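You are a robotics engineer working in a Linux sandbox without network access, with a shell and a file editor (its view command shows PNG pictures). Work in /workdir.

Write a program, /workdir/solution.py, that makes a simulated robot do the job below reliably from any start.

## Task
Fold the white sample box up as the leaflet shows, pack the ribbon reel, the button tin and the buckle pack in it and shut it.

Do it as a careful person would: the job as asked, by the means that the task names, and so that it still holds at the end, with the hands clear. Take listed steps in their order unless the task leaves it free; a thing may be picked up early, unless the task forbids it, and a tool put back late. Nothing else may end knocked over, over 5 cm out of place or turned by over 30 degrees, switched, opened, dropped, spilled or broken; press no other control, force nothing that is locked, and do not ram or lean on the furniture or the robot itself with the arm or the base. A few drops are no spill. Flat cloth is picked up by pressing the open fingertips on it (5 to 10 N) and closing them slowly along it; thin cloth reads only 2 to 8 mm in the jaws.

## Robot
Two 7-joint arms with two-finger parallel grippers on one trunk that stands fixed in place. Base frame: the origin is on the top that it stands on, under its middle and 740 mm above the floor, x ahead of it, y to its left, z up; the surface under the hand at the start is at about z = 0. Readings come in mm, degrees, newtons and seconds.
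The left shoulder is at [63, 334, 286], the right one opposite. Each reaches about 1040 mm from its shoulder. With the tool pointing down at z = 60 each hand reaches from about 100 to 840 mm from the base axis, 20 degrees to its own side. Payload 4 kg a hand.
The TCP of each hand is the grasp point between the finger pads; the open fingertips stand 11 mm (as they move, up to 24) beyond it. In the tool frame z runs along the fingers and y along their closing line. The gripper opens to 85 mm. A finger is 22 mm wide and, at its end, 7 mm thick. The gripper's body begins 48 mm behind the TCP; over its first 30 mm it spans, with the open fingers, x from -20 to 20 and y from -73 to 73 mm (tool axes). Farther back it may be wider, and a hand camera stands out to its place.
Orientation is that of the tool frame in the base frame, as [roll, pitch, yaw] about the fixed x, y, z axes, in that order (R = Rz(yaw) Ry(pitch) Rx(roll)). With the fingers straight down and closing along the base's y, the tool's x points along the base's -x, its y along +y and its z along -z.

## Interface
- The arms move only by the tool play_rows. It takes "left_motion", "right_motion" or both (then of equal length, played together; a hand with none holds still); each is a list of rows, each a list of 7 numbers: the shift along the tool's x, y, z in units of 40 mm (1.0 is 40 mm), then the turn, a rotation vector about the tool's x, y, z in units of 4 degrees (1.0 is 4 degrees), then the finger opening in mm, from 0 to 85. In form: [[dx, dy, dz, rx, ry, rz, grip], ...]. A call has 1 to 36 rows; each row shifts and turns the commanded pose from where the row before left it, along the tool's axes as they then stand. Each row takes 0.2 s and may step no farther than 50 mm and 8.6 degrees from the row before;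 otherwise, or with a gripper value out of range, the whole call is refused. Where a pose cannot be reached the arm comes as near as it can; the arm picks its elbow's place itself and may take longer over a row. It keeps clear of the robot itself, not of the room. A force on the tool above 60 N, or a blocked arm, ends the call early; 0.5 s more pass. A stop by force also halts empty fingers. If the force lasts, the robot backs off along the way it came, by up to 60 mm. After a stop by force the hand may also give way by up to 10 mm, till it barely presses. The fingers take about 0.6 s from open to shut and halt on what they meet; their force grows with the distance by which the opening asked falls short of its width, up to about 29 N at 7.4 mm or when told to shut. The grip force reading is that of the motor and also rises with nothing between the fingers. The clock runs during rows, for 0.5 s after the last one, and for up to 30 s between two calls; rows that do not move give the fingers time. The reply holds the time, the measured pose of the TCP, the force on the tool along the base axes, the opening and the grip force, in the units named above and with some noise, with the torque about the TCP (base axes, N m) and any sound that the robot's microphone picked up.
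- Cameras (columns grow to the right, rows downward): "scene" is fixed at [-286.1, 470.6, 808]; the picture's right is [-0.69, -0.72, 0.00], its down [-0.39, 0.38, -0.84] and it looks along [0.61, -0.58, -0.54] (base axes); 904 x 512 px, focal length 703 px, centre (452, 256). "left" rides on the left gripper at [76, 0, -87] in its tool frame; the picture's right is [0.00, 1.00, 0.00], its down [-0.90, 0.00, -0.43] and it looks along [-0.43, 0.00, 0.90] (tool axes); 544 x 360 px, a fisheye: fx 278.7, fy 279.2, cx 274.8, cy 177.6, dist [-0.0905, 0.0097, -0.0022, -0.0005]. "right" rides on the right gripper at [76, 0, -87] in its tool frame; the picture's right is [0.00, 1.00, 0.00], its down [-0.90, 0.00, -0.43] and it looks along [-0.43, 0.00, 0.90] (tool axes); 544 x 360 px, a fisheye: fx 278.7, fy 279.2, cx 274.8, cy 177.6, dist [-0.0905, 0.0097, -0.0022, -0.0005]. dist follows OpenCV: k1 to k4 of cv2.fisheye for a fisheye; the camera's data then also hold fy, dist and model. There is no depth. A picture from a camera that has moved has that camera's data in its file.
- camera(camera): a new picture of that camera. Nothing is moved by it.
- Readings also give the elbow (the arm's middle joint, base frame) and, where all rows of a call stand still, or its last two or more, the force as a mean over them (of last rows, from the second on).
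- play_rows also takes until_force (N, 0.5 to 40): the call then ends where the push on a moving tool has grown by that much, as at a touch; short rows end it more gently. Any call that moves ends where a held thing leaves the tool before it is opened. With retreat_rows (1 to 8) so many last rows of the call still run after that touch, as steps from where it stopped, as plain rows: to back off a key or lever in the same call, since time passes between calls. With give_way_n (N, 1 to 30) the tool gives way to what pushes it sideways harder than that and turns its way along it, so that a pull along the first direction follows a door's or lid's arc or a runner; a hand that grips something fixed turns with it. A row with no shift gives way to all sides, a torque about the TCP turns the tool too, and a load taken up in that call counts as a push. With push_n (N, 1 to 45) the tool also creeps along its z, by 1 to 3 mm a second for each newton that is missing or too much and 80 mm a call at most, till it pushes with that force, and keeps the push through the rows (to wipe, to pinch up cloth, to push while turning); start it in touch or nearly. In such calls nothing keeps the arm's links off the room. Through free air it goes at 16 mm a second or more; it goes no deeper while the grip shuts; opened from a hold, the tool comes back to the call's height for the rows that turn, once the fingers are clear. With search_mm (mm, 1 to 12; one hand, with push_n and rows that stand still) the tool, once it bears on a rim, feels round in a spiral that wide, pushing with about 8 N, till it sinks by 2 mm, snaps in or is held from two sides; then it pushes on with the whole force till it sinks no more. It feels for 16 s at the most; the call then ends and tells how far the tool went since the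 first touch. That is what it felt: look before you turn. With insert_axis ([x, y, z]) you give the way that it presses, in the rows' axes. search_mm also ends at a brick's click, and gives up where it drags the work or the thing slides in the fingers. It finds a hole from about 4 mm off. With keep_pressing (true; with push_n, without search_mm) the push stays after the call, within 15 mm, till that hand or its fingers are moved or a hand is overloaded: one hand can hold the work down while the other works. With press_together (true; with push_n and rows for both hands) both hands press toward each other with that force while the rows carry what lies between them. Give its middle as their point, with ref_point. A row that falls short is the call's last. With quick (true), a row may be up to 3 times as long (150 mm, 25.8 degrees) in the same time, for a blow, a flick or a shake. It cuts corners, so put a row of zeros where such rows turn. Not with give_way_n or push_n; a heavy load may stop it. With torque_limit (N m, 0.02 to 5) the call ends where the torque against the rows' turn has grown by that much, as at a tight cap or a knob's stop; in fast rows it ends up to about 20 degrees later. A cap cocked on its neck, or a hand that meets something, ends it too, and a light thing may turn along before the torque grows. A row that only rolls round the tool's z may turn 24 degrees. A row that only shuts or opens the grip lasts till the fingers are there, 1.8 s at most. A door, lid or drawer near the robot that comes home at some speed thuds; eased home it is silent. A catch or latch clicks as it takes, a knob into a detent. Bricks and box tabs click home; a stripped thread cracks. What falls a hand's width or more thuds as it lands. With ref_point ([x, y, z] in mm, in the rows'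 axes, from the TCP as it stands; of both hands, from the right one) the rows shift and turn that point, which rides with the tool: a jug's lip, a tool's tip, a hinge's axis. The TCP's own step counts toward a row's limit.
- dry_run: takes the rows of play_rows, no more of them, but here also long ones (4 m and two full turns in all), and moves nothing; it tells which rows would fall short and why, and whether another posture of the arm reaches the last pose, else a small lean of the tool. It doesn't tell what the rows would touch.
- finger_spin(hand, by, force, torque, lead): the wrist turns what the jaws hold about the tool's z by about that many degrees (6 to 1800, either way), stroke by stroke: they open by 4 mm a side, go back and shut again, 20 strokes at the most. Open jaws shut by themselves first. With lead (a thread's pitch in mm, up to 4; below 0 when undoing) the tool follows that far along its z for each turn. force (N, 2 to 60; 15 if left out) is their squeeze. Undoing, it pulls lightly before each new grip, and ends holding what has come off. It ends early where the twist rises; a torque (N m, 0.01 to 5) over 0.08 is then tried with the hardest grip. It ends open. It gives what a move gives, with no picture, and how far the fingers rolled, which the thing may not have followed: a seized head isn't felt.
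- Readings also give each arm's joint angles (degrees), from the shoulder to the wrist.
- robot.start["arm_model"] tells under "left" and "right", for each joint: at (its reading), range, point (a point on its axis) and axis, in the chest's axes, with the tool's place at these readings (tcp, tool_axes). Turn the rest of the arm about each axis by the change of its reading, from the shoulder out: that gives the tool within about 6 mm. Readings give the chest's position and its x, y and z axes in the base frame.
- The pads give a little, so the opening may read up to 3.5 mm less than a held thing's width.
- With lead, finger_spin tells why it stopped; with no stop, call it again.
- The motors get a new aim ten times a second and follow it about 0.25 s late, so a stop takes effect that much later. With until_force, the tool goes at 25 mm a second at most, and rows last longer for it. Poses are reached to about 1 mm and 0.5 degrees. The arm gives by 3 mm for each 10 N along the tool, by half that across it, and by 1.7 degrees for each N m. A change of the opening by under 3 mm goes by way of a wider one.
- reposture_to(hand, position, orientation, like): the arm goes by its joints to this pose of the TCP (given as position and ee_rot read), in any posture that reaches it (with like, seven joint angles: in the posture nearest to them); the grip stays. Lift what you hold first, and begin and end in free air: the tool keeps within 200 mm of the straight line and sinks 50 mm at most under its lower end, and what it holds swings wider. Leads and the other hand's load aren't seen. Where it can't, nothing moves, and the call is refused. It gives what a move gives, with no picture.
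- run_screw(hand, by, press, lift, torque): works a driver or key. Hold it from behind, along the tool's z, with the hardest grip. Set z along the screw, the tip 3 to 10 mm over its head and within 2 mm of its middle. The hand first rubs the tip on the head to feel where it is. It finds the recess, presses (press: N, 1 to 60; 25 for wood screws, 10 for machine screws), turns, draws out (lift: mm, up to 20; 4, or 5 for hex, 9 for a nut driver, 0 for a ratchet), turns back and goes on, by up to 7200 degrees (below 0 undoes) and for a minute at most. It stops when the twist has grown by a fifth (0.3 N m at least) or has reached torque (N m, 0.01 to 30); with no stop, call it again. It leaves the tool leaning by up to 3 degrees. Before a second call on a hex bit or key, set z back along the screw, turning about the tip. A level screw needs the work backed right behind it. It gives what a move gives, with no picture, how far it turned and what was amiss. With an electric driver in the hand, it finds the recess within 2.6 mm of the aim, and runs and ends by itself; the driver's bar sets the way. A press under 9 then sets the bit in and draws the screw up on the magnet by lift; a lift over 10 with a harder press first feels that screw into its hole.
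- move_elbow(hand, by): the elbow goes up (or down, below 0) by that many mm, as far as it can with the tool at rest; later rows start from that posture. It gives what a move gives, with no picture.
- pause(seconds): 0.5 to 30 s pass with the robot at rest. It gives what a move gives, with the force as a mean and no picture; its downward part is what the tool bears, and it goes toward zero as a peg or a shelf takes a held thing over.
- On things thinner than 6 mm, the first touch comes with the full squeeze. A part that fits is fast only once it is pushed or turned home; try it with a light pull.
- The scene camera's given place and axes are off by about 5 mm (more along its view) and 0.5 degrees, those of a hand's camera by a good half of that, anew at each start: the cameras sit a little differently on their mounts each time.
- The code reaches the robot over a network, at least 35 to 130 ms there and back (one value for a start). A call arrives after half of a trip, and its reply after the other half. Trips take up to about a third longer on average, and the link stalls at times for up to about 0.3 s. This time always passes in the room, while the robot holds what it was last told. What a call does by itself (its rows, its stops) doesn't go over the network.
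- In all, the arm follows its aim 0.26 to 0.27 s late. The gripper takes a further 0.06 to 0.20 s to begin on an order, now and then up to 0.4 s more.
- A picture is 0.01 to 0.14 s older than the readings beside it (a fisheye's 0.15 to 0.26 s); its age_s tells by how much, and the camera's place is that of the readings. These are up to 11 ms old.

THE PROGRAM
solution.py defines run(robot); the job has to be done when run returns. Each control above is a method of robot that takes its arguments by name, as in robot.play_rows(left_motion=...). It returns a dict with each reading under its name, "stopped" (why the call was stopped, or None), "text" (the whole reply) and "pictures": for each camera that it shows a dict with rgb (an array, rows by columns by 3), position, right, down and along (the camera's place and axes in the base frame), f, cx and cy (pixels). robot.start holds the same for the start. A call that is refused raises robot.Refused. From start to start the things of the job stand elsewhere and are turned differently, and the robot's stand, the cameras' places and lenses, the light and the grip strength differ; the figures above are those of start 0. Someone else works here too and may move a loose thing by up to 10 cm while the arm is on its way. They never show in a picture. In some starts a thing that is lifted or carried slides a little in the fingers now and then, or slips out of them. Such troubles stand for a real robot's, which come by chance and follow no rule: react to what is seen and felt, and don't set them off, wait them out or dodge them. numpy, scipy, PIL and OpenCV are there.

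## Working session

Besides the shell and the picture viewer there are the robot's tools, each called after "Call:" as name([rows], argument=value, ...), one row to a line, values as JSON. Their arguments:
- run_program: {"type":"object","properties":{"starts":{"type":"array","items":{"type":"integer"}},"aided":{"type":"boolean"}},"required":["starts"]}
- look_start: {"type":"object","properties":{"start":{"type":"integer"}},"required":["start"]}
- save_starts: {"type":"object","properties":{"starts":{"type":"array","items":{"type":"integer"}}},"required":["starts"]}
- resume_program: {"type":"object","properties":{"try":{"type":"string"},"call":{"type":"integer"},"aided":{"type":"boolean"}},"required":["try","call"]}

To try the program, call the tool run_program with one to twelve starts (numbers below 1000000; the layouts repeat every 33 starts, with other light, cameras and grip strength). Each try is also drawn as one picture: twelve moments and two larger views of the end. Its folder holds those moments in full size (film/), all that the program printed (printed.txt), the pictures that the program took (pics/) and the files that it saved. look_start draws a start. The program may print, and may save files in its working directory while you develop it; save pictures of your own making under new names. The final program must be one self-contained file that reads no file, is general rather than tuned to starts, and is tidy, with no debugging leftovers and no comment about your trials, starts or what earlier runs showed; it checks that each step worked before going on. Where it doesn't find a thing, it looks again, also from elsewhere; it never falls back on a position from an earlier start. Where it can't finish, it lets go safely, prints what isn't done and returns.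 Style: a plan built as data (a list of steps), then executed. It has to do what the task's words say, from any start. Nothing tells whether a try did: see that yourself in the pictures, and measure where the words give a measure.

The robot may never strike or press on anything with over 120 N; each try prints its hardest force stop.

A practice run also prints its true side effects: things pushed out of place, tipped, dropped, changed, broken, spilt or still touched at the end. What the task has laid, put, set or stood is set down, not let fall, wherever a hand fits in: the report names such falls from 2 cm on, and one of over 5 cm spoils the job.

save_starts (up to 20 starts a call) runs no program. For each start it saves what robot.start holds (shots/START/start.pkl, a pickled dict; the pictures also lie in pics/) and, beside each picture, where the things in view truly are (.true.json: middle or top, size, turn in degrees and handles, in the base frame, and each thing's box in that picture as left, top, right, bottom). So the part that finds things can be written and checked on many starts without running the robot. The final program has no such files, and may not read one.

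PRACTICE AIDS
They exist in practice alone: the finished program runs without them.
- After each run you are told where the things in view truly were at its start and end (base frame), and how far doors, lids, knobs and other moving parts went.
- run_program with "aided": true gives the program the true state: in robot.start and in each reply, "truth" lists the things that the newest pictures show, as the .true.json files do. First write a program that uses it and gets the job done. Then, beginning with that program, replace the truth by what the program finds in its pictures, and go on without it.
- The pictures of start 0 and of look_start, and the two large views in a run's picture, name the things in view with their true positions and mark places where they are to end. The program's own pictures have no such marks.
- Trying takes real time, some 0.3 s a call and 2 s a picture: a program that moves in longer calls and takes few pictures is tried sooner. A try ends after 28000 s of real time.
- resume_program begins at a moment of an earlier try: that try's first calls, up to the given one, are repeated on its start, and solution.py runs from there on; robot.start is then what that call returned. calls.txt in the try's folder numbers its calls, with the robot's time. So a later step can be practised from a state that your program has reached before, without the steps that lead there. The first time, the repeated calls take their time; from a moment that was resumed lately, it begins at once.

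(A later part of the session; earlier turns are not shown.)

Call:
run_program(starts=[63,65,91,92,66,67,68,69,70,71,73,74], aided=true)

```text
start 63: the program ran to its end; ended at 1134 s after 794 calls; force stops 0; side effects: none; picture: runs/083_start63/film.png
truly, at the start (base frame, mm): white sample box middle [214.0, 146.0, 2.0], turned 10.0 degrees; ribbon reel middle [234.0, -208.0, 19.0], turned 88.0 degrees; white sample box inside top [213.0, 147.0, 3.0], turned 10.0 degrees; button tin middle [149.0, -204.0, 18.0], turned 88.0 degrees; buckle pack middle [51.0, -200.0, 18.0], turned 88.0 degrees; white sample box right front ear middle [353.0, 56.0, 2.0], turned to -0.0 degrees (shut 90.0, open 0.0); white sample box right side middle [334.0, 167.0, 2.0], turned to 0.0 degrees (shut 90.0, open 0.0); white sample box front wall middle [233.0, 35.0, 2.0], turned to -0.0 degrees (shut 90.0, open 0.0); white sample box wall top middle [238.0, 7.0, 2.0], turned to -0.0 degrees (shut 90.0, open 0.0); white sample box right back ear middle [315.0, 277.0, 2.0], turned to 0.0 degrees (shut 90.0, open 0.0); white sample box inner wall middle [243.0, -21.0, 2.0], turned to -0.0 degrees (shut 90.0, open 0.0); white sample box back wall middle [194.0, 256.0, 2.0], turned to -0.0 degrees (shut 90.0, open 0.0); trimmings board middle [139.0, -204.0, 5.0], turned 88.0 degrees; white sample box right lid wing middle [285.0, 384.0, 2.0], turned to 0.0 degrees (shut 90.0, open 0.0); white sample box left front ear middle [113.0, 14.0, 2.0], turned to -0.0 degrees (shut 90.0, open 0.0); white sample box left side middle [93.0, 125.0, 2.0], turned to 0.0 degrees (shut 90.0, open 0.0)
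truly, at the end (base frame, mm): white sample box middle [233.0, 81.0, 2.0], turned -16.0 degrees; white sample box back wall middle [257.0, 166.0, 27.0], turned to 87.7 degrees (shut 90.0, open 0.0); white sample box wall top middle [211.0, 1.0, 52.0], turned to 91.5 degrees (shut 90.0, open 0.0); white sample box lid middle [235.0, 88.0, 49.0], turned to 94.6 degrees (shut 90.0, open 0.0); white sample box front wall middle [210.0, -2.0, 27.0], turned to 89.4 degrees (shut 90.0, open 0.0); white sample box right lid wing middle [321.0, 61.0, 29.0], turned to 98.0 degrees (shut 90.0, open 0.0); white sample box inner wall middle [212.0, 5.0, 27.0], turned to 87.7 degrees (shut 90.0, open 0.0); white sample box right side middle [326.0, 55.0, 27.0], turned to 89.9 degrees (shut 90.0, open 0.0); trimmings board middle [139.0, -204.0, 5.0], turned 88.0 degrees; white sample box left side middle [141.0, 107.0, 27.0], turned to 90.0 degrees (shut 90.0, open 0.0)
truly, parts that move: white sample box right front ear turns from 90 (shut) to 0 (open) degrees: -0 at the start, -75.6 to 145.1 on the way, 89.9 at the end; white sample box right side turns from 90 (shut) to 0 (open) degrees: 0 at the start, 0 to 160.1 on the way, 89.9 at the end; white sample box front wall turns from 90 (shut) to 0 (open) degrees: -0 at the start, -0.1 to 90.5 on the way, 89.4 at the end; white sample box wall top turns from 90 (shut) to 0 (open) degrees: -0 at the start, -0 to 96.8 on the way, 91.5 at the end; white sample box right back ear turns from 90 (shut) to 0 (open) degrees: 0 at the start, -75.6 to 157.1 on the way, 89.5 at the end; white sample box inner wall turns from 90 (shut) to 0 (open) degrees: -0 at the start, -1.6 to 108.8 on the way, 87.7 at the end; white sample box back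 wall turns from 90 (shut) to 0 (open) degrees: -0 at the start, -0.3 to 90.5 on the way, 87.7 at the end; white sample box right lid wing turns from 90 (shut) to 0 (open) degrees: 0 at the start, 0 to 169.2 on the way, 98 at the end
Stopped: the flap does not go in.  Not done: shut: lid.
calls 794 t1134 cpu111 slides 3 maxerr 8.1 short 0; 608:lids:the flap does not go in; 646:lids:the flap does not go in; 681:lids:the flap does not go in; 718:lids:the flap does not go in; 754:lids:the flap does not go in; 790:lids:the flap does not go in

start 65: the program ran to its end; ended at 1060 s after 740 calls; force stops 0; side effects: none; picture: runs/083_start65/film.png
truly, at the start (base frame, mm): white sample box middle [577.0, -276.0, 2.0], turned 34.0 degrees; ribbon reel middle [806.0, -451.0, 19.0], turned 130.0 degrees; white sample box inside top [576.0, -274.0, 3.0], turned 34.0 degrees; button tin middle [741.0, -506.0, 18.0], turned 130.0 degrees; buckle pack middle [666.0, -569.0, 18.0], turned 130.0 degrees; sample box leaflet middle [315.0, -514.0, 133.0], turned 146.0 degrees; white sample box lid flap middle [399.0, -7.0, 2.0], turned to 0.0 degrees (shut 90.0, open 0.0); white sample box left side middle [475.0, -343.0, 2.0], turned to 0.0 degrees (shut 90.0, open 0.0); white sample box left front ear middle [537.0, -437.0, 2.0], turned to -0.0 degrees (shut 90.0, open 0.0); white sample box lid middle [456.0, -93.0, 2.0], turned to -0.0 degrees (shut 90.0, open 0.0); white sample box left lid wing middle [360.0, -152.0, 2.0], turned to 0.0 degrees (shut 90.0, open 0.0); white sample box left back ear middle [413.0, -250.0, 2.0], turned to 0.0 degrees (shut 90.0, open 0.0); white sample box right lid wing middle [547.0, -28.0, 2.0], turned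 to 0.0 degrees (shut 90.0, open 0.0); white sample box back wall middle [515.0, -182.0, 2.0], turned to -0.0 degrees (shut 90.0, open 0.0); white sample box front wall middle [639.0, -369.0, 2.0], turned to -0.0 degrees (shut 90.0, open 0.0); white sample box wall top middle [655.0, -393.0, 2.0], turned to -0.0 degrees (shut 90.0, open 0.0)
truly, at the end (base frame, mm): white sample box middle [419.0, -135.0, 2.0], turned -140.0 degrees; white sample box back wall middle [475.0, -202.0, 27.0], turned to 87.7 degrees (shut 90.0, open 0.0); white sample box lid middle [423.0, -140.0, 49.0], turned to 94.6 degrees (shut 90.0, open 0.0); white sample box wall top middle [365.0, -71.0, 52.0], turned to 92.5 degrees (shut 90.0, open 0.0); white sample box front wall middle [363.0, -68.0, 27.0], turned to 89.5 degrees (shut 90.0, open 0.0); white sample box inner wall middle [368.0, -73.0, 27.0], turned to 86.7 degrees (shut 90.0, open 0.0); white sample box left lid wing middle [490.0, -81.0, 29.0], turned to 97.3 degrees (shut 90.0, open 0.0); white sample box left side middle [493.0, -73.0, 27.0], turned to 89.8 degrees (shut 90.0, open 0.0); white sample box right side middle [344.0, -197.0, 27.0], turned to 89.8 degrees (shut 90.0, open 0.0); sample box leaflet middle [315.0, -514.0, 133.0], turned 146.0 degrees
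truly, parts that move: white sample box lid flap turns from 90 (shut) to 0 (open) degrees: 0 at the start, 0 to 116.2 on the way, 85.1 at the end; white sample box left side turns from 90 (shut) to 0 (open) degrees: 0 at the start, 0 to 160.3 on the way, 89.8 at the end; white sample box left front ear turns from 90 (shut) to 0 (open) degrees: -0 at the start, -76.2 to 145.3 on the way, 89.6 at the end; white sample box lid turns from 90 (shut) to 0 (open) degrees: -0 at the start, -0.5 to 94.6 on the way, 94.6 at the end; white sample box left lid wing turns from 90 (shut) to 0 (open) degrees: 0 at the start, 0 to 168.2 on the way, 97.3 at the end; white sample box left back ear turns from 90 (shut) to 0 (open) degrees: 0 at the start, -76.1 to 156.8 on the way, 89.5 at the end; white sample box right lid wing turns from 90 (shut) to 0 (open) degrees: 0 at the start, 0 to 168.2 on the way, 97.5 at the end; white sample box back wall turns from 90 (shut) to 0 (open) degrees: -0 at the start, -0.2 to 90.5 on the way, 87.7 at the end
Stopped: the flap does not go in.  Not done: shut: lid.
calls 740 t1060 cpu108 slides 1 maxerr 4.0 short 0; 440:btp:the button tin is not in the fingers; 536:lids:the flap does not go in; 575:lids:the flap does not go in; 616:lids:the flap does not go in; 655:lids:the flap does not go in; 696:lids:the flap does not go in; 736:lids:the flap does not go in

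start 91: the program ran to its end; ended at 1074 s after 715 calls; force stops 0; side effects: none; picture: runs/083_start91/film.png
truly, at the start (base frame, mm): white sample box middle [504.0, -284.0, 2.0], turned 29.0 degrees; ribbon reel middle [742.0, -441.0, 19.0], turned 125.0 degrees; white sample box inside top [503.0, -283.0, 3.0], turned 29.0 degrees; button tin middle [673.0, -490.0, 18.0], turned 125.0 degrees; buckle pack middle [593.0, -547.0, 18.0], turned 125.0 degrees; sample box leaflet middle [249.0, -569.0, 133.0], turned 148.0 degrees; white sample box left front ear middle [452.0, -442.0, 2.0], turned to -0.0 degrees (shut 90.0, open 0.0); white sample box inner wall middle [587.0, -433.0, 2.0], turned to -0.0 degrees (shut 90.0, open 0.0); white sample box lid middle [397.0, -93.0, 2.0], turned to 0.0 degrees (shut 90.0, open 0.0); white sample box right lid wing middle [493.0, -36.0, 2.0], turned to 0.0 degrees (shut 90.0, open 0.0); white sample box wall top middle [573.0, -408.0, 2.0], turned to -0.0 degrees (shut 90.0, open 0.0); trimmings board middle [664.0, -496.0, 5.0], turned 125.0 degrees; white sample box back wall middle [449.0, -186.0, 2.0], turned to -0.0 degrees (shut 90.0, open 0.0); white sample box right back ear middle [556.0, -127.0, 2.0], turned to 0.0 degrees (shut 90.0, open 0.0); white sample box front wall middle [559.0, -383.0, 2.0], turned to -0.0 degrees (shut 90.0, open 0.0); white sample box lid flap middle [347.0, -3.0, 2.0], turned to 0.0 degrees (shut 90.0, open 0.0)
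truly, at the end (base frame, mm): white sample box wall top middle [296.0, -78.0, 52.0], turned to 92.1 degrees (shut 90.0, open 0.0); white sample box back wall middle [430.0, -185.0, 27.0], turned to 87.7 degrees (shut 90.0, open 0.0); white sample box lid middle [367.0, -135.0, 49.0], turned to 94.6 degrees (shut 90.0, open 0.0); white sample box front wall middle [294.0, -76.0, 27.0], turned to 89.4 degrees (shut 90.0, open 0.0); white sample box inner wall middle [299.0, -80.0, 27.0], turned to 87.1 degrees (shut 90.0, open 0.0); white sample box right side middle [301.0, -205.0, 27.0], turned to 89.8 degrees (shut 90.0, open 0.0); white sample box left lid wing middle [421.0, -64.0, 29.0], turned to 98.5 degrees (shut 90.0, open 0.0); white sample box left side middle [422.0, -55.0, 27.0], turned to 89.9 degrees (shut 90.0, open 0.0); sample box leaflet middle [249.0, -569.0, 133.0], turned 148.0 degrees; trimmings board middle [664.0, -496.0, 5.0], turned 125.0 degrees
truly, parts that move: white sample box left front ear turns from 90 (shut) to 0 (open) degrees: -0 at the start, -73.3 to 145.7 on the way, 89.6 at the end; white sample box inner wall turns from 90 (shut) to 0 (open) degrees: -0 at the start, -1.6 to 108.6 on the way, 87.1 at the end; white sample box lid turns from 90 (shut) to 0 (open) degrees: 0 at the start, -1.4 to 94.6 on the way, 94.6 at the end; white sample box right lid wing turns from 90 (shut) to 0 (open) degrees: 0 at the start, 0 to 167.8 on the way, 97.9 at the end; white sample box wall top turns from 90 (shut) to 0 (open) degrees: -0 at the start, -0 to 97.5 on the way, 92.1 at the end; white sample box back wall turns from 90 (shut) to 0 (open) degrees: -0 at the start, -0.2 to 90.5 on the way, 87.7 at the end; white sample box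 right back ear turns from 90 (shut) to 0 (open) degrees: 0 at the start, -69.8 to 150.1 on the way, 89.5 at the end; white sample box front wall turns from 90 (shut) to 0 (open) degrees: -0 at the start, -0.1 to 90.7 on the way, 89.4 at the end
Stopped: the flap does not go in.  Not done: shut: lid.
calls 715 t1074 cpu135 slides 1 maxerr 2.2 short 0; 526:lids:the flap does not go in; 562:lids:the flap does not go in; 599:lids:the flap does not go in; 636:lids:the flap does not go in; 673:lids:the flap does not go in; 711:lids:the flap does not go in

start 92: the program ran to its end; ended at 1055 s after 773 calls; force stops 0; side effects: none; picture: runs/083_start92/film.png
truly, at the start (base frame, mm): white sample box middle [288.0, 441.0, 2.0], turned 121.0 degrees; ribbon reel middle [629.0, 611.0, 19.0], turned 48.0 degrees; white sample box inside top [287.0, 440.0, 3.0], turned 121.0 degrees; button tin middle [566.0, 668.0, 18.0], turned 48.0 degrees; buckle pack middle [494.0, 734.0, 18.0], turned 48.0 degrees; white sample box inner wall middle [433.0, 529.0, 2.0], turned to -0.0 degrees (shut 90.0, open 0.0); sample box leaflet middle [529.0, 180.0, 133.0], turned -131.0 degrees; white sample box wall top middle [409.0, 515.0, 2.0], turned to -0.0 degrees (shut 90.0, open 0.0); white sample box front wall middle [384.0, 500.0, 2.0], turned to -0.0 degrees (shut 90.0, open 0.0); white sample box left front ear middle [448.0, 395.0, 2.0], turned to -0.0 degrees (shut 90.0, open 0.0); trimmings board middle [558.0, 675.0, 5.0], turned 48.0 degrees; white sample box right front ear middle [321.0, 604.0, 2.0], turned to -0.0 degrees (shut 90.0, open 0.0); white sample box left side middle [352.0, 337.0, 2.0], turned to 0.0 degrees (shut 90.0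, open 0.0); white sample box right side middle [224.0, 545.0, 2.0], turned to -0.0 degrees (shut 90.0, open 0.0); white sample box left back ear middle [256.0, 279.0, 2.0], turned to 0.0 degrees (shut 90.0, open 0.0); white sample box left lid wing middle [156.0, 230.0, 2.0], turned to 0.0 degrees (shut 90.0, open 0.0)
truly, at the end (base frame, mm): white sample box wall top middle [252.0, 214.0, 52.0], turned to 92.5 degrees (shut 90.0, open 0.0); white sample box front wall middle [250.0, 211.0, 27.0], turned to 89.5 degrees (shut 90.0, open 0.0); white sample box inner wall middle [254.0, 217.0, 27.0], turned to 86.7 degrees (shut 90.0, open 0.0); white sample box lid flap middle [256.0, 221.0, 25.0], turned to 85.1 degrees (shut 90.0, open 0.0); white sample box lid middle [296.0, 293.0, 49.0], turned to 94.6 degrees (shut 90.0, open 0.0); trimmings board middle [558.0, 675.0, 5.0], turned 48.0 degrees; white sample box right side middle [377.0, 239.0, 27.0], turned to 89.8 degrees (shut 90.0, open 0.0); white sample box left lid wing middle [217.0, 334.0, 29.0], turned to 97.3 degrees (shut 90.0, open 0.0); white sample box left side middle [208.0, 334.0, 27.0], turned to 89.8 degrees (shut 90.0, open 0.0); sample box leaflet middle [529.0, 180.0, 133.0], turned -131.0 degrees; white sample box back wall middle [335.0, 363.0, 27.0], turned to 87.7 degrees (shut 90.0, open 0.0)
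truly, parts that move: white sample box inner wall turns from 90 (shut) to 0 (open) degrees: -0 at the start, -1.6 to 109.8 on the way, 86.7 at the end; white sample box wall top turns from 90 (shut) to 0 (open) degrees: -0 at the start, -0 to 97.7 on the way, 92.5 at the end; white sample box front wall turns from 90 (shut) to 0 (open) degrees: -0 at the start, -0 to 90.8 on the way, 89.5 at the end; white sample box left front ear turns from 90 (shut) to 0 (open) degrees: -0 at the start, -73.6 to 142.9 on the way, 89.6 at the end; white sample box right front ear turns from 90 (shut) to 0 (open) degrees: -0 at the start, -74.7 to 146.6 on the way, 89.6 at the end; white sample box left side turns from 90 (shut) to 0 (open) degrees: 0 at the start, 0 to 159.5 on the way, 89.8 at the end; white sample box right side turns from 90 (shut) to 0 (open) degrees: -0 at the start, -0 to 159.8 on the way, 89.8 at the end; white sample box left back ear turns from 90 (shut) to 0 (open) degrees: 0 at the start, -73.5 to 158.9 on the way, 89.5 at the end
Stopped: the flap does not go in.  Not done: shut: lid.
calls 773 t1055 cpu82 slides 2 maxerr 8.0 short 0; 365:lwf:the left wing has not stayed where it sh; 572:lids:the flap does not go in; 610:lids:the flap does not go in; 647:lids:the flap does not go in; 686:lids:the flap does not go in; 732:lids:the flap does not go in; 769:lids:the flap does not go in

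start 66: the program ran to its end; ended at 977 s after 685 calls; force stops 0; side effects: none; picture: runs/083_start66/film.png
truly, at the start (base frame, mm): white sample box middle [462.0, -267.0, 2.0], turned 12.0 degrees; ribbon reel middle [793.0, -621.0, 19.0], turned 44.0 degrees; white sample box inside top [461.0, -265.0, 3.0], turned 12.0 degrees; button tin middle [735.0, -559.0, 18.0], turned 44.0 degrees; buckle pack middle [667.0, -488.0, 18.0], turned 44.0 degrees; sample box leaflet middle [281.0, -534.0, 133.0], turned 152.0 degrees; white sample box lid middle [416.0, -52.0, 2.0], turned to -0.0 degrees (shut 90.0, open 0.0); white sample box lid flap middle [395.0, 48.0, 2.0], turned to 0.0 degrees (shut 90.0, open 0.0); white sample box left lid wing middle [306.0, -72.0, 2.0], turned to 0.0 degrees (shut 90.0, open 0.0); white sample box right lid wing middle [525.0, -26.0, 2.0], turned to 0.0 degrees (shut 90.0, open 0.0); white sample box back wall middle [438.0, -157.0, 2.0], turned to -0.0 degrees (shut 90.0, open 0.0); white sample box left back ear middle [319.0, -183.0, 2.0], turned to 0.0 degrees (shut 90.0, open 0.0); white sample box right back ear middle [558.0, -132.0, 2.0], turned to 0.0 degrees (shut 90.0, open 0.0); white sample box left front ear middle [366.0, -402.0, 2.0], turned to -0.0 degrees (shut 90.0, open 0.0); white sample box inner wall middle [497.0, -433.0, 2.0], turned to -0.0 degrees (shut 90.0, open 0.0); white sample box wall top middle [491.0, -405.0, 2.0], turned to -0.0 degrees (shut 90.0, open 0.0)
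truly, at the end (base frame, mm): white sample box middle [359.0, -129.0, 2.0], turned -132.0 degrees; white sample box wall top middle [297.0, -74.0, 53.0], turned to 90.6 degrees (shut 90.0, open 0.0); white sample box back wall middle [425.0, -187.0, 27.0], turned to 87.7 degrees (shut 90.0, open 0.0); white sample box lid middle [364.0, -134.0, 49.0], turned to 94.6 degrees (shut 90.0, open 0.0); white sample box front wall middle [294.0, -71.0, 27.0], turned to 89.4 degrees (shut 90.0, open 0.0); white sample box inner wall middle [300.0, -76.0, 27.0], turned to 88.6 degrees (shut 90.0, open 0.0); white sample box right side middle [295.0, -201.0, 27.0], turned to 89.9 degrees (shut 90.0, open 0.0); white sample box left lid wing middle [422.0, -65.0, 29.0], turned to 96.9 degrees (shut 90.0, open 0.0); white sample box left side middle [423.0, -57.0, 27.0], turned to 89.9 degrees (shut 90.0, open 0.0); sample box leaflet middle [281.0, -534.0, 133.0], turned 152.0 degrees
truly, parts that move: white sample box lid turns from 90 (shut) to 0 (open) degrees: -0 at the start, -1.4 to 94.6 on the way, 94.6 at the end; white sample box lid flap turns from 90 (shut) to 0 (open) degrees: 0 at the start, 0 to 115.3 on the way, 85.2 at the end; white sample box left lid wing turns from 90 (shut) to 0 (open) degrees: 0 at the start, 0 to 167.2 on the way, 96.9 at the end; white sample box right lid wing turns from 90 (shut) to 0 (open) degrees: 0 at the start, 0 to 167.9 on the way, 97.8 at the end; white sample box back wall turns from 90 (shut) to 0 (open) degrees: -0 at the start, -0.2 to 90.6 on the way, 87.7 at the end; white sample box left back ear turns from 90 (shut) to 0 (open) degrees: 0 at the start, -73.8 to 152.5 on the way, 89.5 at the end; white sample box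 right back ear turns from 90 (shut) to 0 (open) degrees: 0 at the start, -69.5 to 155.5 on the way, 89.5 at the end; white sample box left front ear turns from 90 (shut) to 0 (open) degrees: -0 at the start, -73.8 to 144 on the way, 89.6 at the end
Stopped: the flap does not go in.  Not done: shut: lid.
calls 685 t977 cpu112 slides 1 maxerr 3.6 short 0; 495:lids:the flap does not go in; 532:lids:the flap does not go in; 570:lids:the flap does not go in; 606:lids:the flap does not go in; 644:lids:the flap does not go in; 681:lids:the flap does not go in

start 67: the program ran to its end; ended at 1009 s after 670 calls; force stops 0; side effects: none; picture: runs/083_start67/film.png
truly, at the start (base frame, mm): white sample box middle [501.0, -284.0, 2.0], turned 76.0 degrees; ribbon reel middle [707.0, -631.0, 19.0], turned -23.0 degrees; white sample box inside top [499.0, -284.0, 3.0], turned 76.0 degrees; button tin middle [740.0, -553.0, 18.0], turned -23.0 degrees; buckle pack middle [779.0, -462.0, 18.0], turned -23.0 degrees; white sample box right lid wing middle [312.0, -122.0, 2.0], turned to 0.0 degrees (shut 90.0, open 0.0); white sample box right back ear middle [422.0, -139.0, 2.0], turned to 0.0 degrees (shut 90.0, open 0.0); sample box leaflet middle [270.0, -575.0, 133.0], turned 139.0 degrees; white sample box right side middle [530.0, -166.0, 2.0], turned to 0.0 degrees (shut 90.0, open 0.0); white sample box lid middle [288.0, -232.0, 2.0], turned to 0.0 degrees (shut 90.0, open 0.0); white sample box back wall middle [392.0, -257.0, 2.0], turned to -0.0 degrees (shut 90.0, open 0.0); white sample box left side middle [471.0, -403.0, 2.0], turned to 0.0 degrees (shut 90.0, open 0.0); white sample box left back ear middle [363.0, -376.0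, 2.0], turned to 0.0 degrees (shut 90.0, open 0.0); white sample box lid flap middle [188.0, -207.0, 2.0], turned to 0.0 degrees (shut 90.0, open 0.0); white sample box left front ear middle [581.0, -430.0, 2.0], turned to -0.0 degrees (shut 90.0, open 0.0); white sample box left lid wing middle [258.0, -339.0, 2.0], turned to 0.0 degrees (shut 90.0, open 0.0)
truly, at the end (base frame, mm): white sample box middle [441.0, -209.0, 2.0], turned -151.0 degrees; white sample box back wall middle [483.0, -286.0, 27.0], turned to 87.7 degrees (shut 90.0, open 0.0); white sample box left back ear middle [541.0, -249.0, 27.0], turned to 89.5 degrees (shut 90.0, open 0.0); white sample box lid middle [444.0, -215.0, 49.0], turned to 94.6 degrees (shut 90.0, open 0.0); white sample box wall top middle [400.0, -136.0, 52.0], turned to 92.8 degrees (shut 90.0, open 0.0); white sample box left lid wing middle [521.0, -169.0, 29.0], turned to 96.7 degrees (shut 90.0, open 0.0); white sample box front wall middle [398.0, -133.0, 27.0], turned to 89.5 degrees (shut 90.0, open 0.0); white sample box left side middle [525.0, -162.0, 27.0], turned to 89.8 degrees (shut 90.0, open 0.0); white sample box inner wall middle [402.0, -139.0, 27.0], turned to 86.4 degrees (shut 90.0, open 0.0); white sample box right side middle [356.0, -256.0, 27.0], turned to 89.8 degrees (shut 90.0, open 0.0); sample box leaflet middle [270.0, -575.0, 133.0], turned 139.0 degrees; trimmings board middle [744.0, -543.0, 5.0], turned -23.0 degrees
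truly, parts that move: white sample box right lid wing turns from 90 (shut) to 0 (open) degrees: 0 at the start, 0 to 167.6 on the way, 97.9 at the end; white sample box right back ear turns from 90 (shut) to 0 (open) degrees: 0 at the start, -71 to 152.6 on the way, 89.5 at the end; white sample box right side turns from 90 (shut) to 0 (open) degrees: 0 at the start, 0 to 158.6 on the way, 89.8 at the end; white sample box lid turns from 90 (shut) to 0 (open) degrees: 0 at the start, -1.6 to 94.6 on the way, 94.6 at the end; white sample box back wall turns from 90 (shut) to 0 (open) degrees: -0 at the start, -0.2 to 90.5 on the way, 87.7 at the end; white sample box left side turns from 90 (shut) to 0 (open) degrees: 0 at the start, 0 to 158.5 on the way, 89.8 at the end; white sample box left back ear turns from 90 (shut) to 0 (open) degrees: 0 at the start, -70.2 to 158.8 on the way, 89.5 at the end; white sample box lid flap turns from 90 (shut) to 0 (open) degrees: 0 at the start, 0 to 112.3 on the way, 85.1 at the end
Stopped: the flap does not go in.  Not done: shut: lid.
calls 670 t1009 cpu123 slides 1 maxerr 5.3 short 0; 478:lids:the flap does not go in; 516:lids:the flap does not go in; 553:lids:the flap does not go in; 591:lids:the flap does not go in; 629:lids:the flap does not go in; 666:lids:the flap does not go in

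start 68: the program ran to its end; ended at 897 s after 683 calls; force stops 0; side effects: none; picture: runs/083_start68/film.png
truly, at the start (base frame, mm): white sample box middle [184.0, 99.0, 2.0], turned -10.0 degrees; ribbon reel middle [252.0, -173.0, 19.0], turned 81.0 degrees; white sample box inside top [184.0, 101.0, 3.0], turned -10.0 degrees; button tin middle [168.0, -160.0, 18.0], turned 81.0 degrees; buckle pack middle [72.0, -145.0, 18.0], turned 81.0 degrees; white sample box right side middle [305.0, 78.0, 2.0], turned to 0.0 degrees (shut 90.0, open 0.0); white sample box right back ear middle [324.0, 189.0, 2.0], turned to 0.0 degrees (shut 90.0, open 0.0); white sample box right front ear middle [285.0, -32.0, 2.0], turned to -0.0 degrees (shut 90.0, open 0.0); white sample box right lid wing middle [333.0, 299.0, 2.0], turned to 0.0 degrees (shut 90.0, open 0.0); white sample box back wall middle [203.0, 210.0, 2.0], turned to -0.0 degrees (shut 90.0, open 0.0); white sample box front wall middle [165.0, -11.0, 2.0], turned to -0.0 degrees (shut 90.0, open 0.0)
truly, at the end (base frame, mm): white sample box middle [248.0, 289.0, 2.0], turned 13.0 degrees; white sample box wall top middle [267.0, 207.0, 52.0], turned to 91.4 degrees (shut 90.0, open 0.0); white sample box front wall middle [267.0, 204.0, 27.0], turned to 89.4 degrees (shut 90.0, open 0.0); white sample box inner wall middle [266.0, 211.0, 27.0], turned to 87.8 degrees (shut 90.0, open 0.0); white sample box lid flap middle [265.0, 216.0, 25.0], turned to 85.1 degrees (shut 90.0, open 0.0); white sample box right lid wing middle [335.0, 313.0, 29.0], turned to 96.4 degrees (shut 90.0, open 0.0); white sample box right side middle [342.0, 310.0, 27.0], turned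 to 90.1 degrees (shut 90.0, open 0.0); white sample box lid middle [246.0, 296.0, 49.0], turned to 94.6 degrees (shut 90.0, open 0.0); white sample box back wall middle [229.0, 374.0, 27.0], turned to 87.7 degrees (shut 90.0, open 0.0); white sample box left side middle [154.0, 268.0, 27.0], turned to 89.9 degrees (shut 90.0, open 0.0)
truly, parts that move: white sample box right side turns from 90 (shut) to 0 (open) degrees: 0 at the start, 0 to 159.7 on the way, 90.1 at the end; white sample box right back ear turns from 90 (shut) to 0 (open) degrees: 0 at the start, -74.2 to 153 on the way, 89.5 at the end; white sample box right front ear turns from 90 (shut) to 0 (open) degrees: -0 at the start, -74.3 to 141.7 on the way, 89.6 at the end; white sample box right lid wing turns from 90 (shut) to 0 (open) degrees: 0 at the start, 0 to 165.5 on the way, 96.4 at the end; white sample box back wall turns from 90 (shut) to 0 (open) degrees: -0 at the start, -0.6 to 90.5 on the way, 87.7 at the end; white sample box front wall turns from 90 (shut) to 0 (open) degrees: -0 at the start, -0 to 90.6 on the way, 89.4 at the end; white sample box wall top turns from 90 (shut) to 0 (open) degrees: -0 at the start, -0 to 96.9 on the way, 91.4 at the end; white sample box inner wall turns from 90 (shut) to 0 (open) degrees: -0 at the start, -1.6 to 108.8 on the way, 87.8 at the end
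The box is folded, packed and shut.
calls 683 t897 cpu69 slides 4 maxerr 2.3 short 0; 242:frontc:the front has not stayed where it should; 595:lids:the flap does not go in; 631:lids:the flap does not go in

start 69: the program ran to its end; ended at 1018 s after 741 calls; force stops 0; side effects: none; picture: runs/083_start69/film.png
truly, at the start (base frame, mm): white sample box middle [295.0, 423.0, 2.0], turned 140.0 degrees; ribbon reel middle [529.0, 639.0, 19.0], turned -120.0 degrees; white sample box inside top [294.0, 422.0, 3.0], turned 140.0 degrees; button tin middle [602.0, 596.0, 18.0], turned -120.0 degrees; buckle pack middle [687.0, 546.0, 18.0], turned -120.0 degrees; sample box leaflet middle [533.0, 175.0, 133.0], turned -138.0 degrees; white sample box front wall middle [368.0, 509.0, 2.0], turned to -0.0 degrees (shut 90.0, open 0.0); white sample box wall top middle [386.0, 531.0, 2.0], turned to -0.0 degrees (shut 90.0, open 0.0); white sample box inner wall middle [404.0, 552.0, 2.0], turned to -0.0 degrees (shut 90.0, open 0.0); white sample box left front ear middle [461.0, 430.0, 2.0], turned to -0.0 degrees (shut 90.0, open 0.0); white sample box left side middle [388.0, 344.0, 2.0], turned to 0.0 degrees (shut 90.0, open 0.0); white sample box left lid wing middle [237.0, 181.0, 2.0], turned to 0.0 degrees (shut 90.0, open 0.0); white sample box right front ear middle [274.0, 588.0, 2.0], turned to -0.0 degrees (shut 90.0, open 0.0); white sample box left back ear middle [316.0, 259.0, 2.0], turned to 0.0 degrees (shut 90.0, open 0.0); white sample box right side middle [202.0, 502.0, 2.0], turned to 0.0 degrees (shut 90.0, open 0.0); white sample box back wall middle [223.0, 337.0, 2.0], turned to -0.0 degrees (shut 90.0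, open 0.0)
truly, at the end (base frame, mm): white sample box wall top middle [237.0, 205.0, 52.0], turned to 91.6 degrees (shut 90.0, open 0.0); white sample box front wall middle [236.0, 202.0, 27.0], turned to 89.4 degrees (shut 90.0, open 0.0); white sample box inner wall middle [239.0, 209.0, 27.0], turned to 87.6 degrees (shut 90.0, open 0.0); white sample box lid middle [277.0, 287.0, 49.0], turned to 94.6 degrees (shut 90.0, open 0.0); trimmings board middle [611.0, 591.0, 5.0], turned -120.0 degrees; white sample box left side middle [188.0, 323.0, 27.0], turned to 89.9 degrees (shut 90.0, open 0.0); white sample box left lid wing middle [196.0, 324.0, 29.0], turned to 97.3 degrees (shut 90.0, open 0.0); white sample box right side middle [361.0, 238.0, 27.0], turned to 90.0 degrees (shut 90.0, open 0.0); checked neckerchief middle [228.0, -255.0, 21.0]
truly, parts that move: white sample box front wall turns from 90 (shut) to 0 (open) degrees: -0 at the start, -0 to 90.6 on the way, 89.4 at the end; white sample box wall top turns from 90 (shut) to 0 (open) degrees: -0 at the start, -0 to 97 on the way, 91.6 at the end; white sample box inner wall turns from 90 (shut) to 0 (open) degrees: -0 at the start, -1.6 to 108.8 on the way, 87.6 at the end; white sample box left front ear turns from 90 (shut) to 0 (open) degrees: -0 at the start, -72.5 to 150.5 on the way, 89.6 at the end; white sample box left side turns from 90 (shut) to 0 (open) degrees: 0 at the start, 0 to 159.1 on the way, 89.9 at the end; white sample box left lid wing turns from 90 (shut) to 0 (open) degrees: 0 at the start, 0 to 167.7 on the way, 97.3 at the end; white sample box right front ear turns from 90 (shut) to 0 (open) degrees: -0 at the start, -74.2 to 146.7 on the way, 89.6 at the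 end; white sample box left back ear turns from 90 (shut) to 0 (open) degrees: 0 at the start, -72.5 to 152.7 on the way, 89.5 at the end
Stopped: the flap does not go in.  Not done: shut: lid.
calls 741 t1018 cpu83 slides 2 maxerr 12.7 short 0; 528:lids:the flap does not go in; 565:lids:the flap does not go in; 603:lids:the flap does not go in; 650:lids:the flap does not go in; 688:lids:the flap does not go in; 736:lids:the flap does not go in

start 70: the program ran to its end; ended at 961 s after 712 calls; force stops 0; side effects: none; picture: runs/083_start70/film.png
truly, at the start (base frame, mm): white sample box middle [331.0, 439.0, 2.0], turned 144.0 degrees; ribbon reel middle [553.0, 717.0, 19.0], turned -131.0 degrees; white sample box inside top [330.0, 438.0, 3.0], turned 144.0 degrees; button tin middle [618.0, 661.0, 18.0], turned -131.0 degrees; buckle pack middle [692.0, 597.0, 18.0], turned -131.0 degrees; white sample box front wall middle [398.0, 530.0, 2.0], turned to -0.0 degrees (shut 90.0, open 0.0); white sample box left front ear middle [496.0, 458.0, 2.0], turned to -0.0 degrees (shut 90.0, open 0.0); white sample box wall top middle [415.0, 553.0, 2.0], turned to -0.0 degrees (shut 90.0, open 0.0); white sample box left side middle [430.0, 367.0, 2.0], turned to 0.0 degrees (shut 90.0, open 0.0); white sample box inner wall middle [431.0, 576.0, 2.0], turned to -0.0 degrees (shut 90.0, open 0.0); white sample box right front ear middle [299.0, 602.0, 2.0], turned to -0.0 degrees (shut 90.0, open 0.0); white sample box right side middle [233.0, 511.0, 2.0], turned to 0.0 degrees (shut 90.0, open 0.0); white sample box back wall middle [265.0, 348.0, 2.0], turned to -0.0 degrees (shut 90.0, open 0.0); white sample box left back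 ear middle [364.0, 277.0, 2.0], turned to 0.0 degrees (shut 90.0, open 0.0); sample box leaflet middle [545.0, 176.0, 133.0], turned -145.0 degrees; white sample box right back ear middle [167.0, 421.0, 2.0], turned to 0.0 degrees (shut 90.0, open 0.0)
truly, at the end (base frame, mm): white sample box wall top middle [226.0, 208.0, 52.0], turned to 92.3 degrees (shut 90.0, open 0.0); white sample box front wall middle [224.0, 205.0, 27.0], turned to 89.4 degrees (shut 90.0, open 0.0); white sample box lid flap middle [231.0, 215.0, 25.0], turned to 85.1 degrees (shut 90.0, open 0.0); white sample box lid middle [278.0, 282.0, 49.0], turned to 94.6 degrees (shut 90.0, open 0.0); white sample box right side middle [353.0, 221.0, 27.0], turned to 89.9 degrees (shut 90.0, open 0.0); trimmings board middle [625.0, 655.0, 5.0], turned -131.0 degrees; white sample box left side middle [195.0, 332.0, 27.0], turned to 90.0 degrees (shut 90.0, open 0.0); white sample box back wall middle [325.0, 348.0, 27.0], turned to 87.7 degrees (shut 90.0, open 0.0); sample box leaflet middle [545.0, 176.0, 133.0], turned -145.0 degrees
truly, parts that move: white sample box front wall turns from 90 (shut) to 0 (open) degrees: -0 at the start, -0 to 90.6 on the way, 89.4 at the end; white sample box left front ear turns from 90 (shut) to 0 (open) degrees: -0 at the start, -72.2 to 144.9 on the way, 89.6 at the end; white sample box wall top turns from 90 (shut) to 0 (open) degrees: -0 at the start, -0 to 97.7 on the way, 92.3 at the end; white sample box left side turns from 90 (shut) to 0 (open) degrees: 0 at the start, 0 to 159 on the way, 90 at the end; white sample box inner wall turns from 90 (shut) to 0 (open) degrees: -0 at the start, -1.6 to 108.8 on the way, 86.9 at the end; white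 sample box right front ear turns from 90 (shut) to 0 (open) degrees: -0 at the start, -75.5 to 139.1 on the way, 89.6 at the end; white sample box right side turns from 90 (shut) to 0 (open) degrees: 0 at the start, 0 to 160 on the way, 89.9 at the end; white sample box back wall turns from 90 (shut) to 0 (open) degrees: -0 at the start, -0.2 to 90.5 on the way, 87.7 at the end
Stopped: the flap does not go in.  Not done: shut: lid.
calls 712 t961 cpu74 slides 2 maxerr 4.6 short 0; 514:lids:the flap does not go in; 551:lids:the flap does not go in; 590:lids:the flap does not go in; 629:lids:the flap does not go in; 670:lids:the flap does not go in; 708:lids:the flap does not go in

start 71: the program ran to its end; ended at 980 s after 699 calls; force stops 0; side effects: none; picture: runs/083_start71/film.png
truly, at the start (base frame, mm): white sample box middle [321.0, 434.0, 2.0], turned 105.0 degrees; ribbon reel middle [478.0, 697.0, 19.0], turned -135.0 degrees; white sample box inside top [319.0, 434.0, 3.0], turned 105.0 degrees; button tin middle [538.0, 637.0, 18.0], turned -135.0 degrees; buckle pack middle [607.0, 568.0, 18.0], turned -135.0 degrees; sample box leaflet middle [553.0, 112.0, 133.0], turned -121.0 degrees; trimmings board middle [545.0, 630.0, 5.0], turned -135.0 degrees; white sample box right front ear middle [398.0, 581.0, 2.0], turned to -0.0 degrees (shut 90.0, open 0.0); white sample box inner wall middle [485.0, 478.0, 2.0], turned to -0.0 degrees (shut 90.0, open 0.0); white sample box wall top middle [457.0, 470.0, 2.0], turned to -0.0 degrees (shut 90.0, open 0.0); white sample box front wall middle [429.0, 463.0, 2.0], turned to -0.0 degrees (shut 90.0, open 0.0); white sample box right side middle [289.0, 552.0, 2.0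], turned to 0.0 degrees (shut 90.0, open 0.0); white sample box left front ear middle [461.0, 345.0, 2.0], turned to -0.0 degrees (shut 90.0, open 0.0); white sample box left side middle [352.0, 316.0, 2.0], turned to 0.0 degrees (shut 90.0, open 0.0); white sample box left back ear middle [244.0, 287.0, 2.0], turned to 0.0 degrees (shut 90.0, open 0.0); white sample box right back ear middle [182.0, 523.0, 2.0], turned to 0.0 degrees (shut 90.0, open 0.0)
truly, at the end (base frame, mm): white sample box back wall middle [334.0, 281.0, 27.0], turned to 87.7 degrees (shut 90.0, open 0.0); white sample box wall top middle [271.0, 121.0, 52.0], turned to 92.8 degrees (shut 90.0, open 0.0); white sample box lid middle [305.0, 206.0, 49.0], turned to 94.6 degrees (shut 90.0, open 0.0); white sample box front wall middle [270.0, 118.0, 27.0], turned to 89.5 degrees (shut 90.0, open 0.0); white sample box inner wall middle [273.0, 125.0, 27.0], turned to 86.4 degrees (shut 90.0, open 0.0); sample box leaflet middle [553.0, 112.0, 133.0], turned -121.0 degrees; white sample box lid flap middle [274.0, 129.0, 25.0], turned to 85.1 degrees (shut 90.0, open 0.0); white sample box right side middle [392.0, 164.0, 27.0], turned to 90.0 degrees (shut 90.0, open 0.0); white sample box right lid wing middle [387.0, 171.0, 29.0], turned to 97.3 degrees (shut 90.0, open 0.0); white sample box left lid wing middle [220.0, 236.0, 29.0], turned to 97.1 degrees (shut 90.0, open 0.0); white sample box left side middle [212.0, 235.0, 27.0], turned to 90.0 degrees (shut 90.0, open 0.0); checked neckerchief middle [228.0, -255.0, 21.0]
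truly, parts that move: white sample box right front ear turns from 90 (shut) to 0 (open) degrees: -0 at the start, -73.8 to 144.4 on the way, 89.6 at the end; white sample box inner wall turns from 90 (shut) to 0 (open) degrees: -0 at the start, -0 to 107.8 on the way, 86.4 at the end; white sample box wall top turns from 90 (shut) to 0 (open) degrees: -0 at the start, -0 to 97.7 on the way, 92.8 at the end; white sample box front wall turns from 90 (shut) to 0 (open) degrees: -0 at the start, -0 to 90.7 on the way, 89.5 at the end; white sample box right side turns from 90 (shut) to 0 (open) degrees: 0 at the start, 0 to 159.5 on the way, 90 at the end; white sample box left front ear turns from 90 (shut) to 0 (open) degrees: -0 at the start, -74.2 to 146.9 on the way, 89.6 at the end; white sample box left side turns from 90 (shut) to 0 (open) degrees: 0 at the start, 0 to 159.7 on the way, 90 at the end; white sample box left back ear turns from 90 (shut) to 0 (open) degrees: 0 at the start, -74.2 to 155.2 on the way, 89.5 at the end
Stopped: the flap does not go in.  Not done: shut: lid.
calls 699 t980 cpu95 slides 2 maxerr 3.5 short 0; 442:bpp:the fingers don't get round the buckle p; 506:lids:the flap does not go in; 544:lids:the flap does not go in; 581:lids:the flap does not go in; 617:lids:the flap does not go in; 654:lids:the flap does not go in; 694:lids:the flap does not go in

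start 73: the program ran to its end; ended at 1085 s after 753 calls; force stops 0; side effects: none; picture: runs/083_start73/film.png
truly, at the start (base frame, mm): white sample box middle [299.0, 420.0, 2.0], turned 130.0 degrees; ribbon reel middle [701.0, 564.0, 19.0], turned 29.0 degrees; white sample box inside top [298.0, 419.0, 3.0], turned 130.0 degrees; button tin middle [659.0, 639.0, 18.0], turned 29.0 degrees; buckle pack middle [612.0, 724.0, 18.0], turned 29.0 degrees; white sample box wall top middle [407.0, 511.0, 2.0], turned to -0.0 degrees (shut 90.0, open 0.0); white sample box front wall middle [385.0, 492.0, 2.0], turned to -0.0 degrees (shut 90.0, open 0.0); white sample box inner wall middle [429.0, 529.0, 2.0], turned to -0.0 degrees (shut 90.0, open 0.0); white sample box left front ear middle [464.0, 399.0, 2.0], turned to -0.0 degrees (shut 90.0, open 0.0); white sample box right front ear middle [306.0, 586.0, 2.0], turned to -0.0 degrees (shut 90.0, open 0.0); sample box leaflet middle [549.0, 117.0, 133.0], turned -123.0 degrees; white sample box left side middle [378.0, 327.0, 2.0], turned to 0.0 degrees (shut 90.0, open 0.0); white sample box right side middle [220.0, 513.0, 2.0], turned to 0.0 degrees (shut 90.0, open 0.0); white sample box back wall middle [214.0, 347.0, 2.0], turned to -0.0 degrees (shut 90.0, open 0.0); white sample box left back ear middle [293.0, 255.0, 2.0], turned to 0.0 degrees (shut 90.0, open 0.0); trimmings board middle [655.0, 647.0, 5.0], turned 29.0 degrees
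truly, at the end (base frame, mm): white sample box lid middle [360.0, 286.0, 49.0], turned to 94.6 degrees (shut 90.0, open 0.0); white sample box back wall middle [408.0, 350.0, 27.0], turned to 87.7 degrees (shut 90.0, open 0.0); white sample box left lid wing middle [287.0, 338.0, 29.0], turned to 97.4 degrees (shut 90.0, open 0.0); white sample box wall top middle [305.0, 214.0, 53.0], turned to 90.8 degrees (shut 90.0, open 0.0); white sample box left side middle [279.0, 339.0, 27.0], turned to 89.8 degrees (shut 90.0, open 0.0); white sample box front wall middle [303.0, 211.0, 27.0], turned to 89.4 degrees (shut 90.0, open 0.0); white sample box inner wall middle [307.0, 217.0, 27.0], turned to 88.4 degrees (shut 90.0, open 0.0); white sample box right side middle [432.0, 222.0, 27.0], turned to 89.8 degrees (shut 90.0, open 0.0); sample box leaflet middle [549.0, 117.0, 133.0], turned -123.0 degrees
truly, parts that move: white sample box wall top turns from 90 (shut) to 0 (open) degrees: -0 at the start, -0 to 96.8 on the way, 90.8 at the end; white sample box front wall turns from 90 (shut) to 0 (open) degrees: -0 at the start, -0 to 90.6 on the way, 89.4 at the end; white sample box inner wall turns from 90 (shut) to 0 (open) degrees: -0 at the start, -1.6 to 108.4 on the way, 88.4 at the end; white sample box left front ear turns from 90 (shut) to 0 (open) degrees: -0 at the start, -71.3 to 148.6 on the way, 89.6 at the end; white sample box right front ear turns from 90 (shut) to 0 (open) degrees: -0 at the start, -73.7 to 142.6 on the way, 89.6 at the end; white sample box left side turns from 90 (shut) to 0 (open) degrees: 0 at the start, 0 to 158.8 on the way, 89.8 at the end; white sample box right side turns from 90 (shut) to 0 (open) degrees: 0 at the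 start, 0 to 159.5 on the way, 89.8 at the end; white sample box back wall turns from 90 (shut) to 0 (open) degrees: -0 at the start, -0.4 to 90.5 on the way, 87.7 at the end
Stopped: the flap does not go in.  Not done: shut: lid.
calls 753 t1085 cpu97 slides 2 maxerr 3.2 short 0; 375:rwf:the right wing has not stayed where it s; 555:lids:the flap does not go in; 594:lids:the flap does not go in; 632:lids:the flap does not go in; 672:lids:the flap does not go in; 711:lids:the flap does not go in; 749:lids:the flap does not go in

start 74: the program ran to its end; ended at 965 s after 717 calls; force stops 0; side effects: none; picture: runs/083_start74/film.png
truly, at the start (base frame, mm): white sample box middle [313.0, 459.0, 2.0], turned 122.0 degrees; ribbon reel middle [497.0, 667.0, 19.0], turned -140.0 degrees; white sample box inside top [311.0, 458.0, 3.0], turned 122.0 degrees; button tin middle [551.0, 602.0, 18.0], turned -140.0 degrees; buckle pack middle [615.0, 527.0, 18.0], turned -140.0 degrees; sample box leaflet middle [487.0, 147.0, 133.0], turned -140.0 degrees; white sample box front wall middle [408.0, 518.0, 2.0], turned to -0.0 degrees (shut 90.0, open 0.0); white sample box wall top middle [433.0, 533.0, 2.0], turned to -0.0 degrees (shut 90.0, open 0.0); white sample box inner wall middle [457.0, 548.0, 2.0], turned to -0.0 degrees (shut 90.0, open 0.0); white sample box right front ear middle [344.0, 622.0, 2.0], turned to -0.0 degrees (shut 90.0, open 0.0); white sample box right side middle [249.0, 563.0, 2.0], turned to -0.0 degrees (shut 90.0, open 0.0); white sample box left front ear middle [472.0, 414.0, 2.0], turned to -0.0 degrees (shut 90.0, open 0.0); white sample box left side middle [377.0, 355.0, 2.0], turned to 0.0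 degrees (shut 90.0, open 0.0); white sample box back wall middle [217.0, 400.0, 2.0], turned to -0.0 degrees (shut 90.0, open 0.0); trimmings board middle [558.0, 594.0, 5.0], turned -140.0 degrees; white sample box right back ear middle [154.0, 504.0, 2.0], turned to 0.0 degrees (shut 90.0, open 0.0)
truly, at the end (base frame, mm): white sample box inside top [259.0, 281.0, 3.0], turned -34.0 degrees; white sample box wall top middle [211.0, 210.0, 52.0], turned to 92.6 degrees (shut 90.0, open 0.0); white sample box front wall middle [209.0, 208.0, 27.0], turned to 89.5 degrees (shut 90.0, open 0.0); white sample box inner wall middle [213.0, 213.0, 27.0], turned to 86.6 degrees (shut 90.0, open 0.0); white sample box lid flap middle [216.0, 217.0, 25.0], turned to 85.1 degrees (shut 90.0, open 0.0); white sample box lid middle [262.0, 285.0, 49.0], turned to 94.6 degrees (shut 90.0, open 0.0); trimmings board middle [558.0, 594.0, 5.0], turned -140.0 degrees; white sample box right side middle [338.0, 225.0, 27.0], turned to 89.8 degrees (shut 90.0, open 0.0); sample box leaflet middle [487.0, 147.0, 133.0], turned -140.0 degrees; white sample box left lid wing middle [186.0, 333.0, 29.0], turned to 96.8 degrees (shut 90.0, open 0.0); white sample box left side middle [178.0, 334.0, 27.0], turned to 89.8 degrees (shut 90.0, open 0.0); white sample box back wall middle [307.0, 352.0, 27.0], turned to 87.7 degrees (shut 90.0, open 0.0)
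truly, parts that move: white sample box front wall turns from 90 (shut) to 0 (open) degrees: -0 at the start, -0 to 90.8 on the way, 89.5 at the end; white sample box wall top turns from 90 (shut) to 0 (open) degrees: -0 at the start, -0 to 97.6 on the way, 92.6 at the end; white sample box inner wall turns from 90 (shut) to 0 (open) degrees: -0 at the start, -1.6 to 109.7 on the way, 86.6 at the end; white sample box right front ear turns from 90 (shut) to 0 (open) degrees: -0 at the start, -73.5 to 143.6 on the way, 89.6 at the end; white sample box right side turns from 90 (shut) to 0 (open) degrees: -0 at the start, -0 to 159.4 on the way, 89.8 at the end; white sample box left front ear turns from 90 (shut) to 0 (open) degrees: -0 at the start, -72.9 to 148.6 on the way, 89.6 at the end; white sample box left side turns from 90 (shut) to 0 (open) degrees: 0 at the start, 0 to 159.3 on the way, 89.8 at the end; white sample box back wall turns from 90 (shut) to 0 (open) degrees: -0 at the start, -0.6 to 90.5 on the way, 87.7 at the end
Stopped: the flap does not go in.  Not done: shut: lid.
calls 717 t965 cpu77 slides 3 maxerr 2.8 short 0; 523:lids:the flap does not go in; 561:lids:the flap does not go in; 601:lids:the flap does not go in; 638:lids:the flap does not go in; 676:lids:the flap does not go in; 713:lids:the flap does not go in
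```

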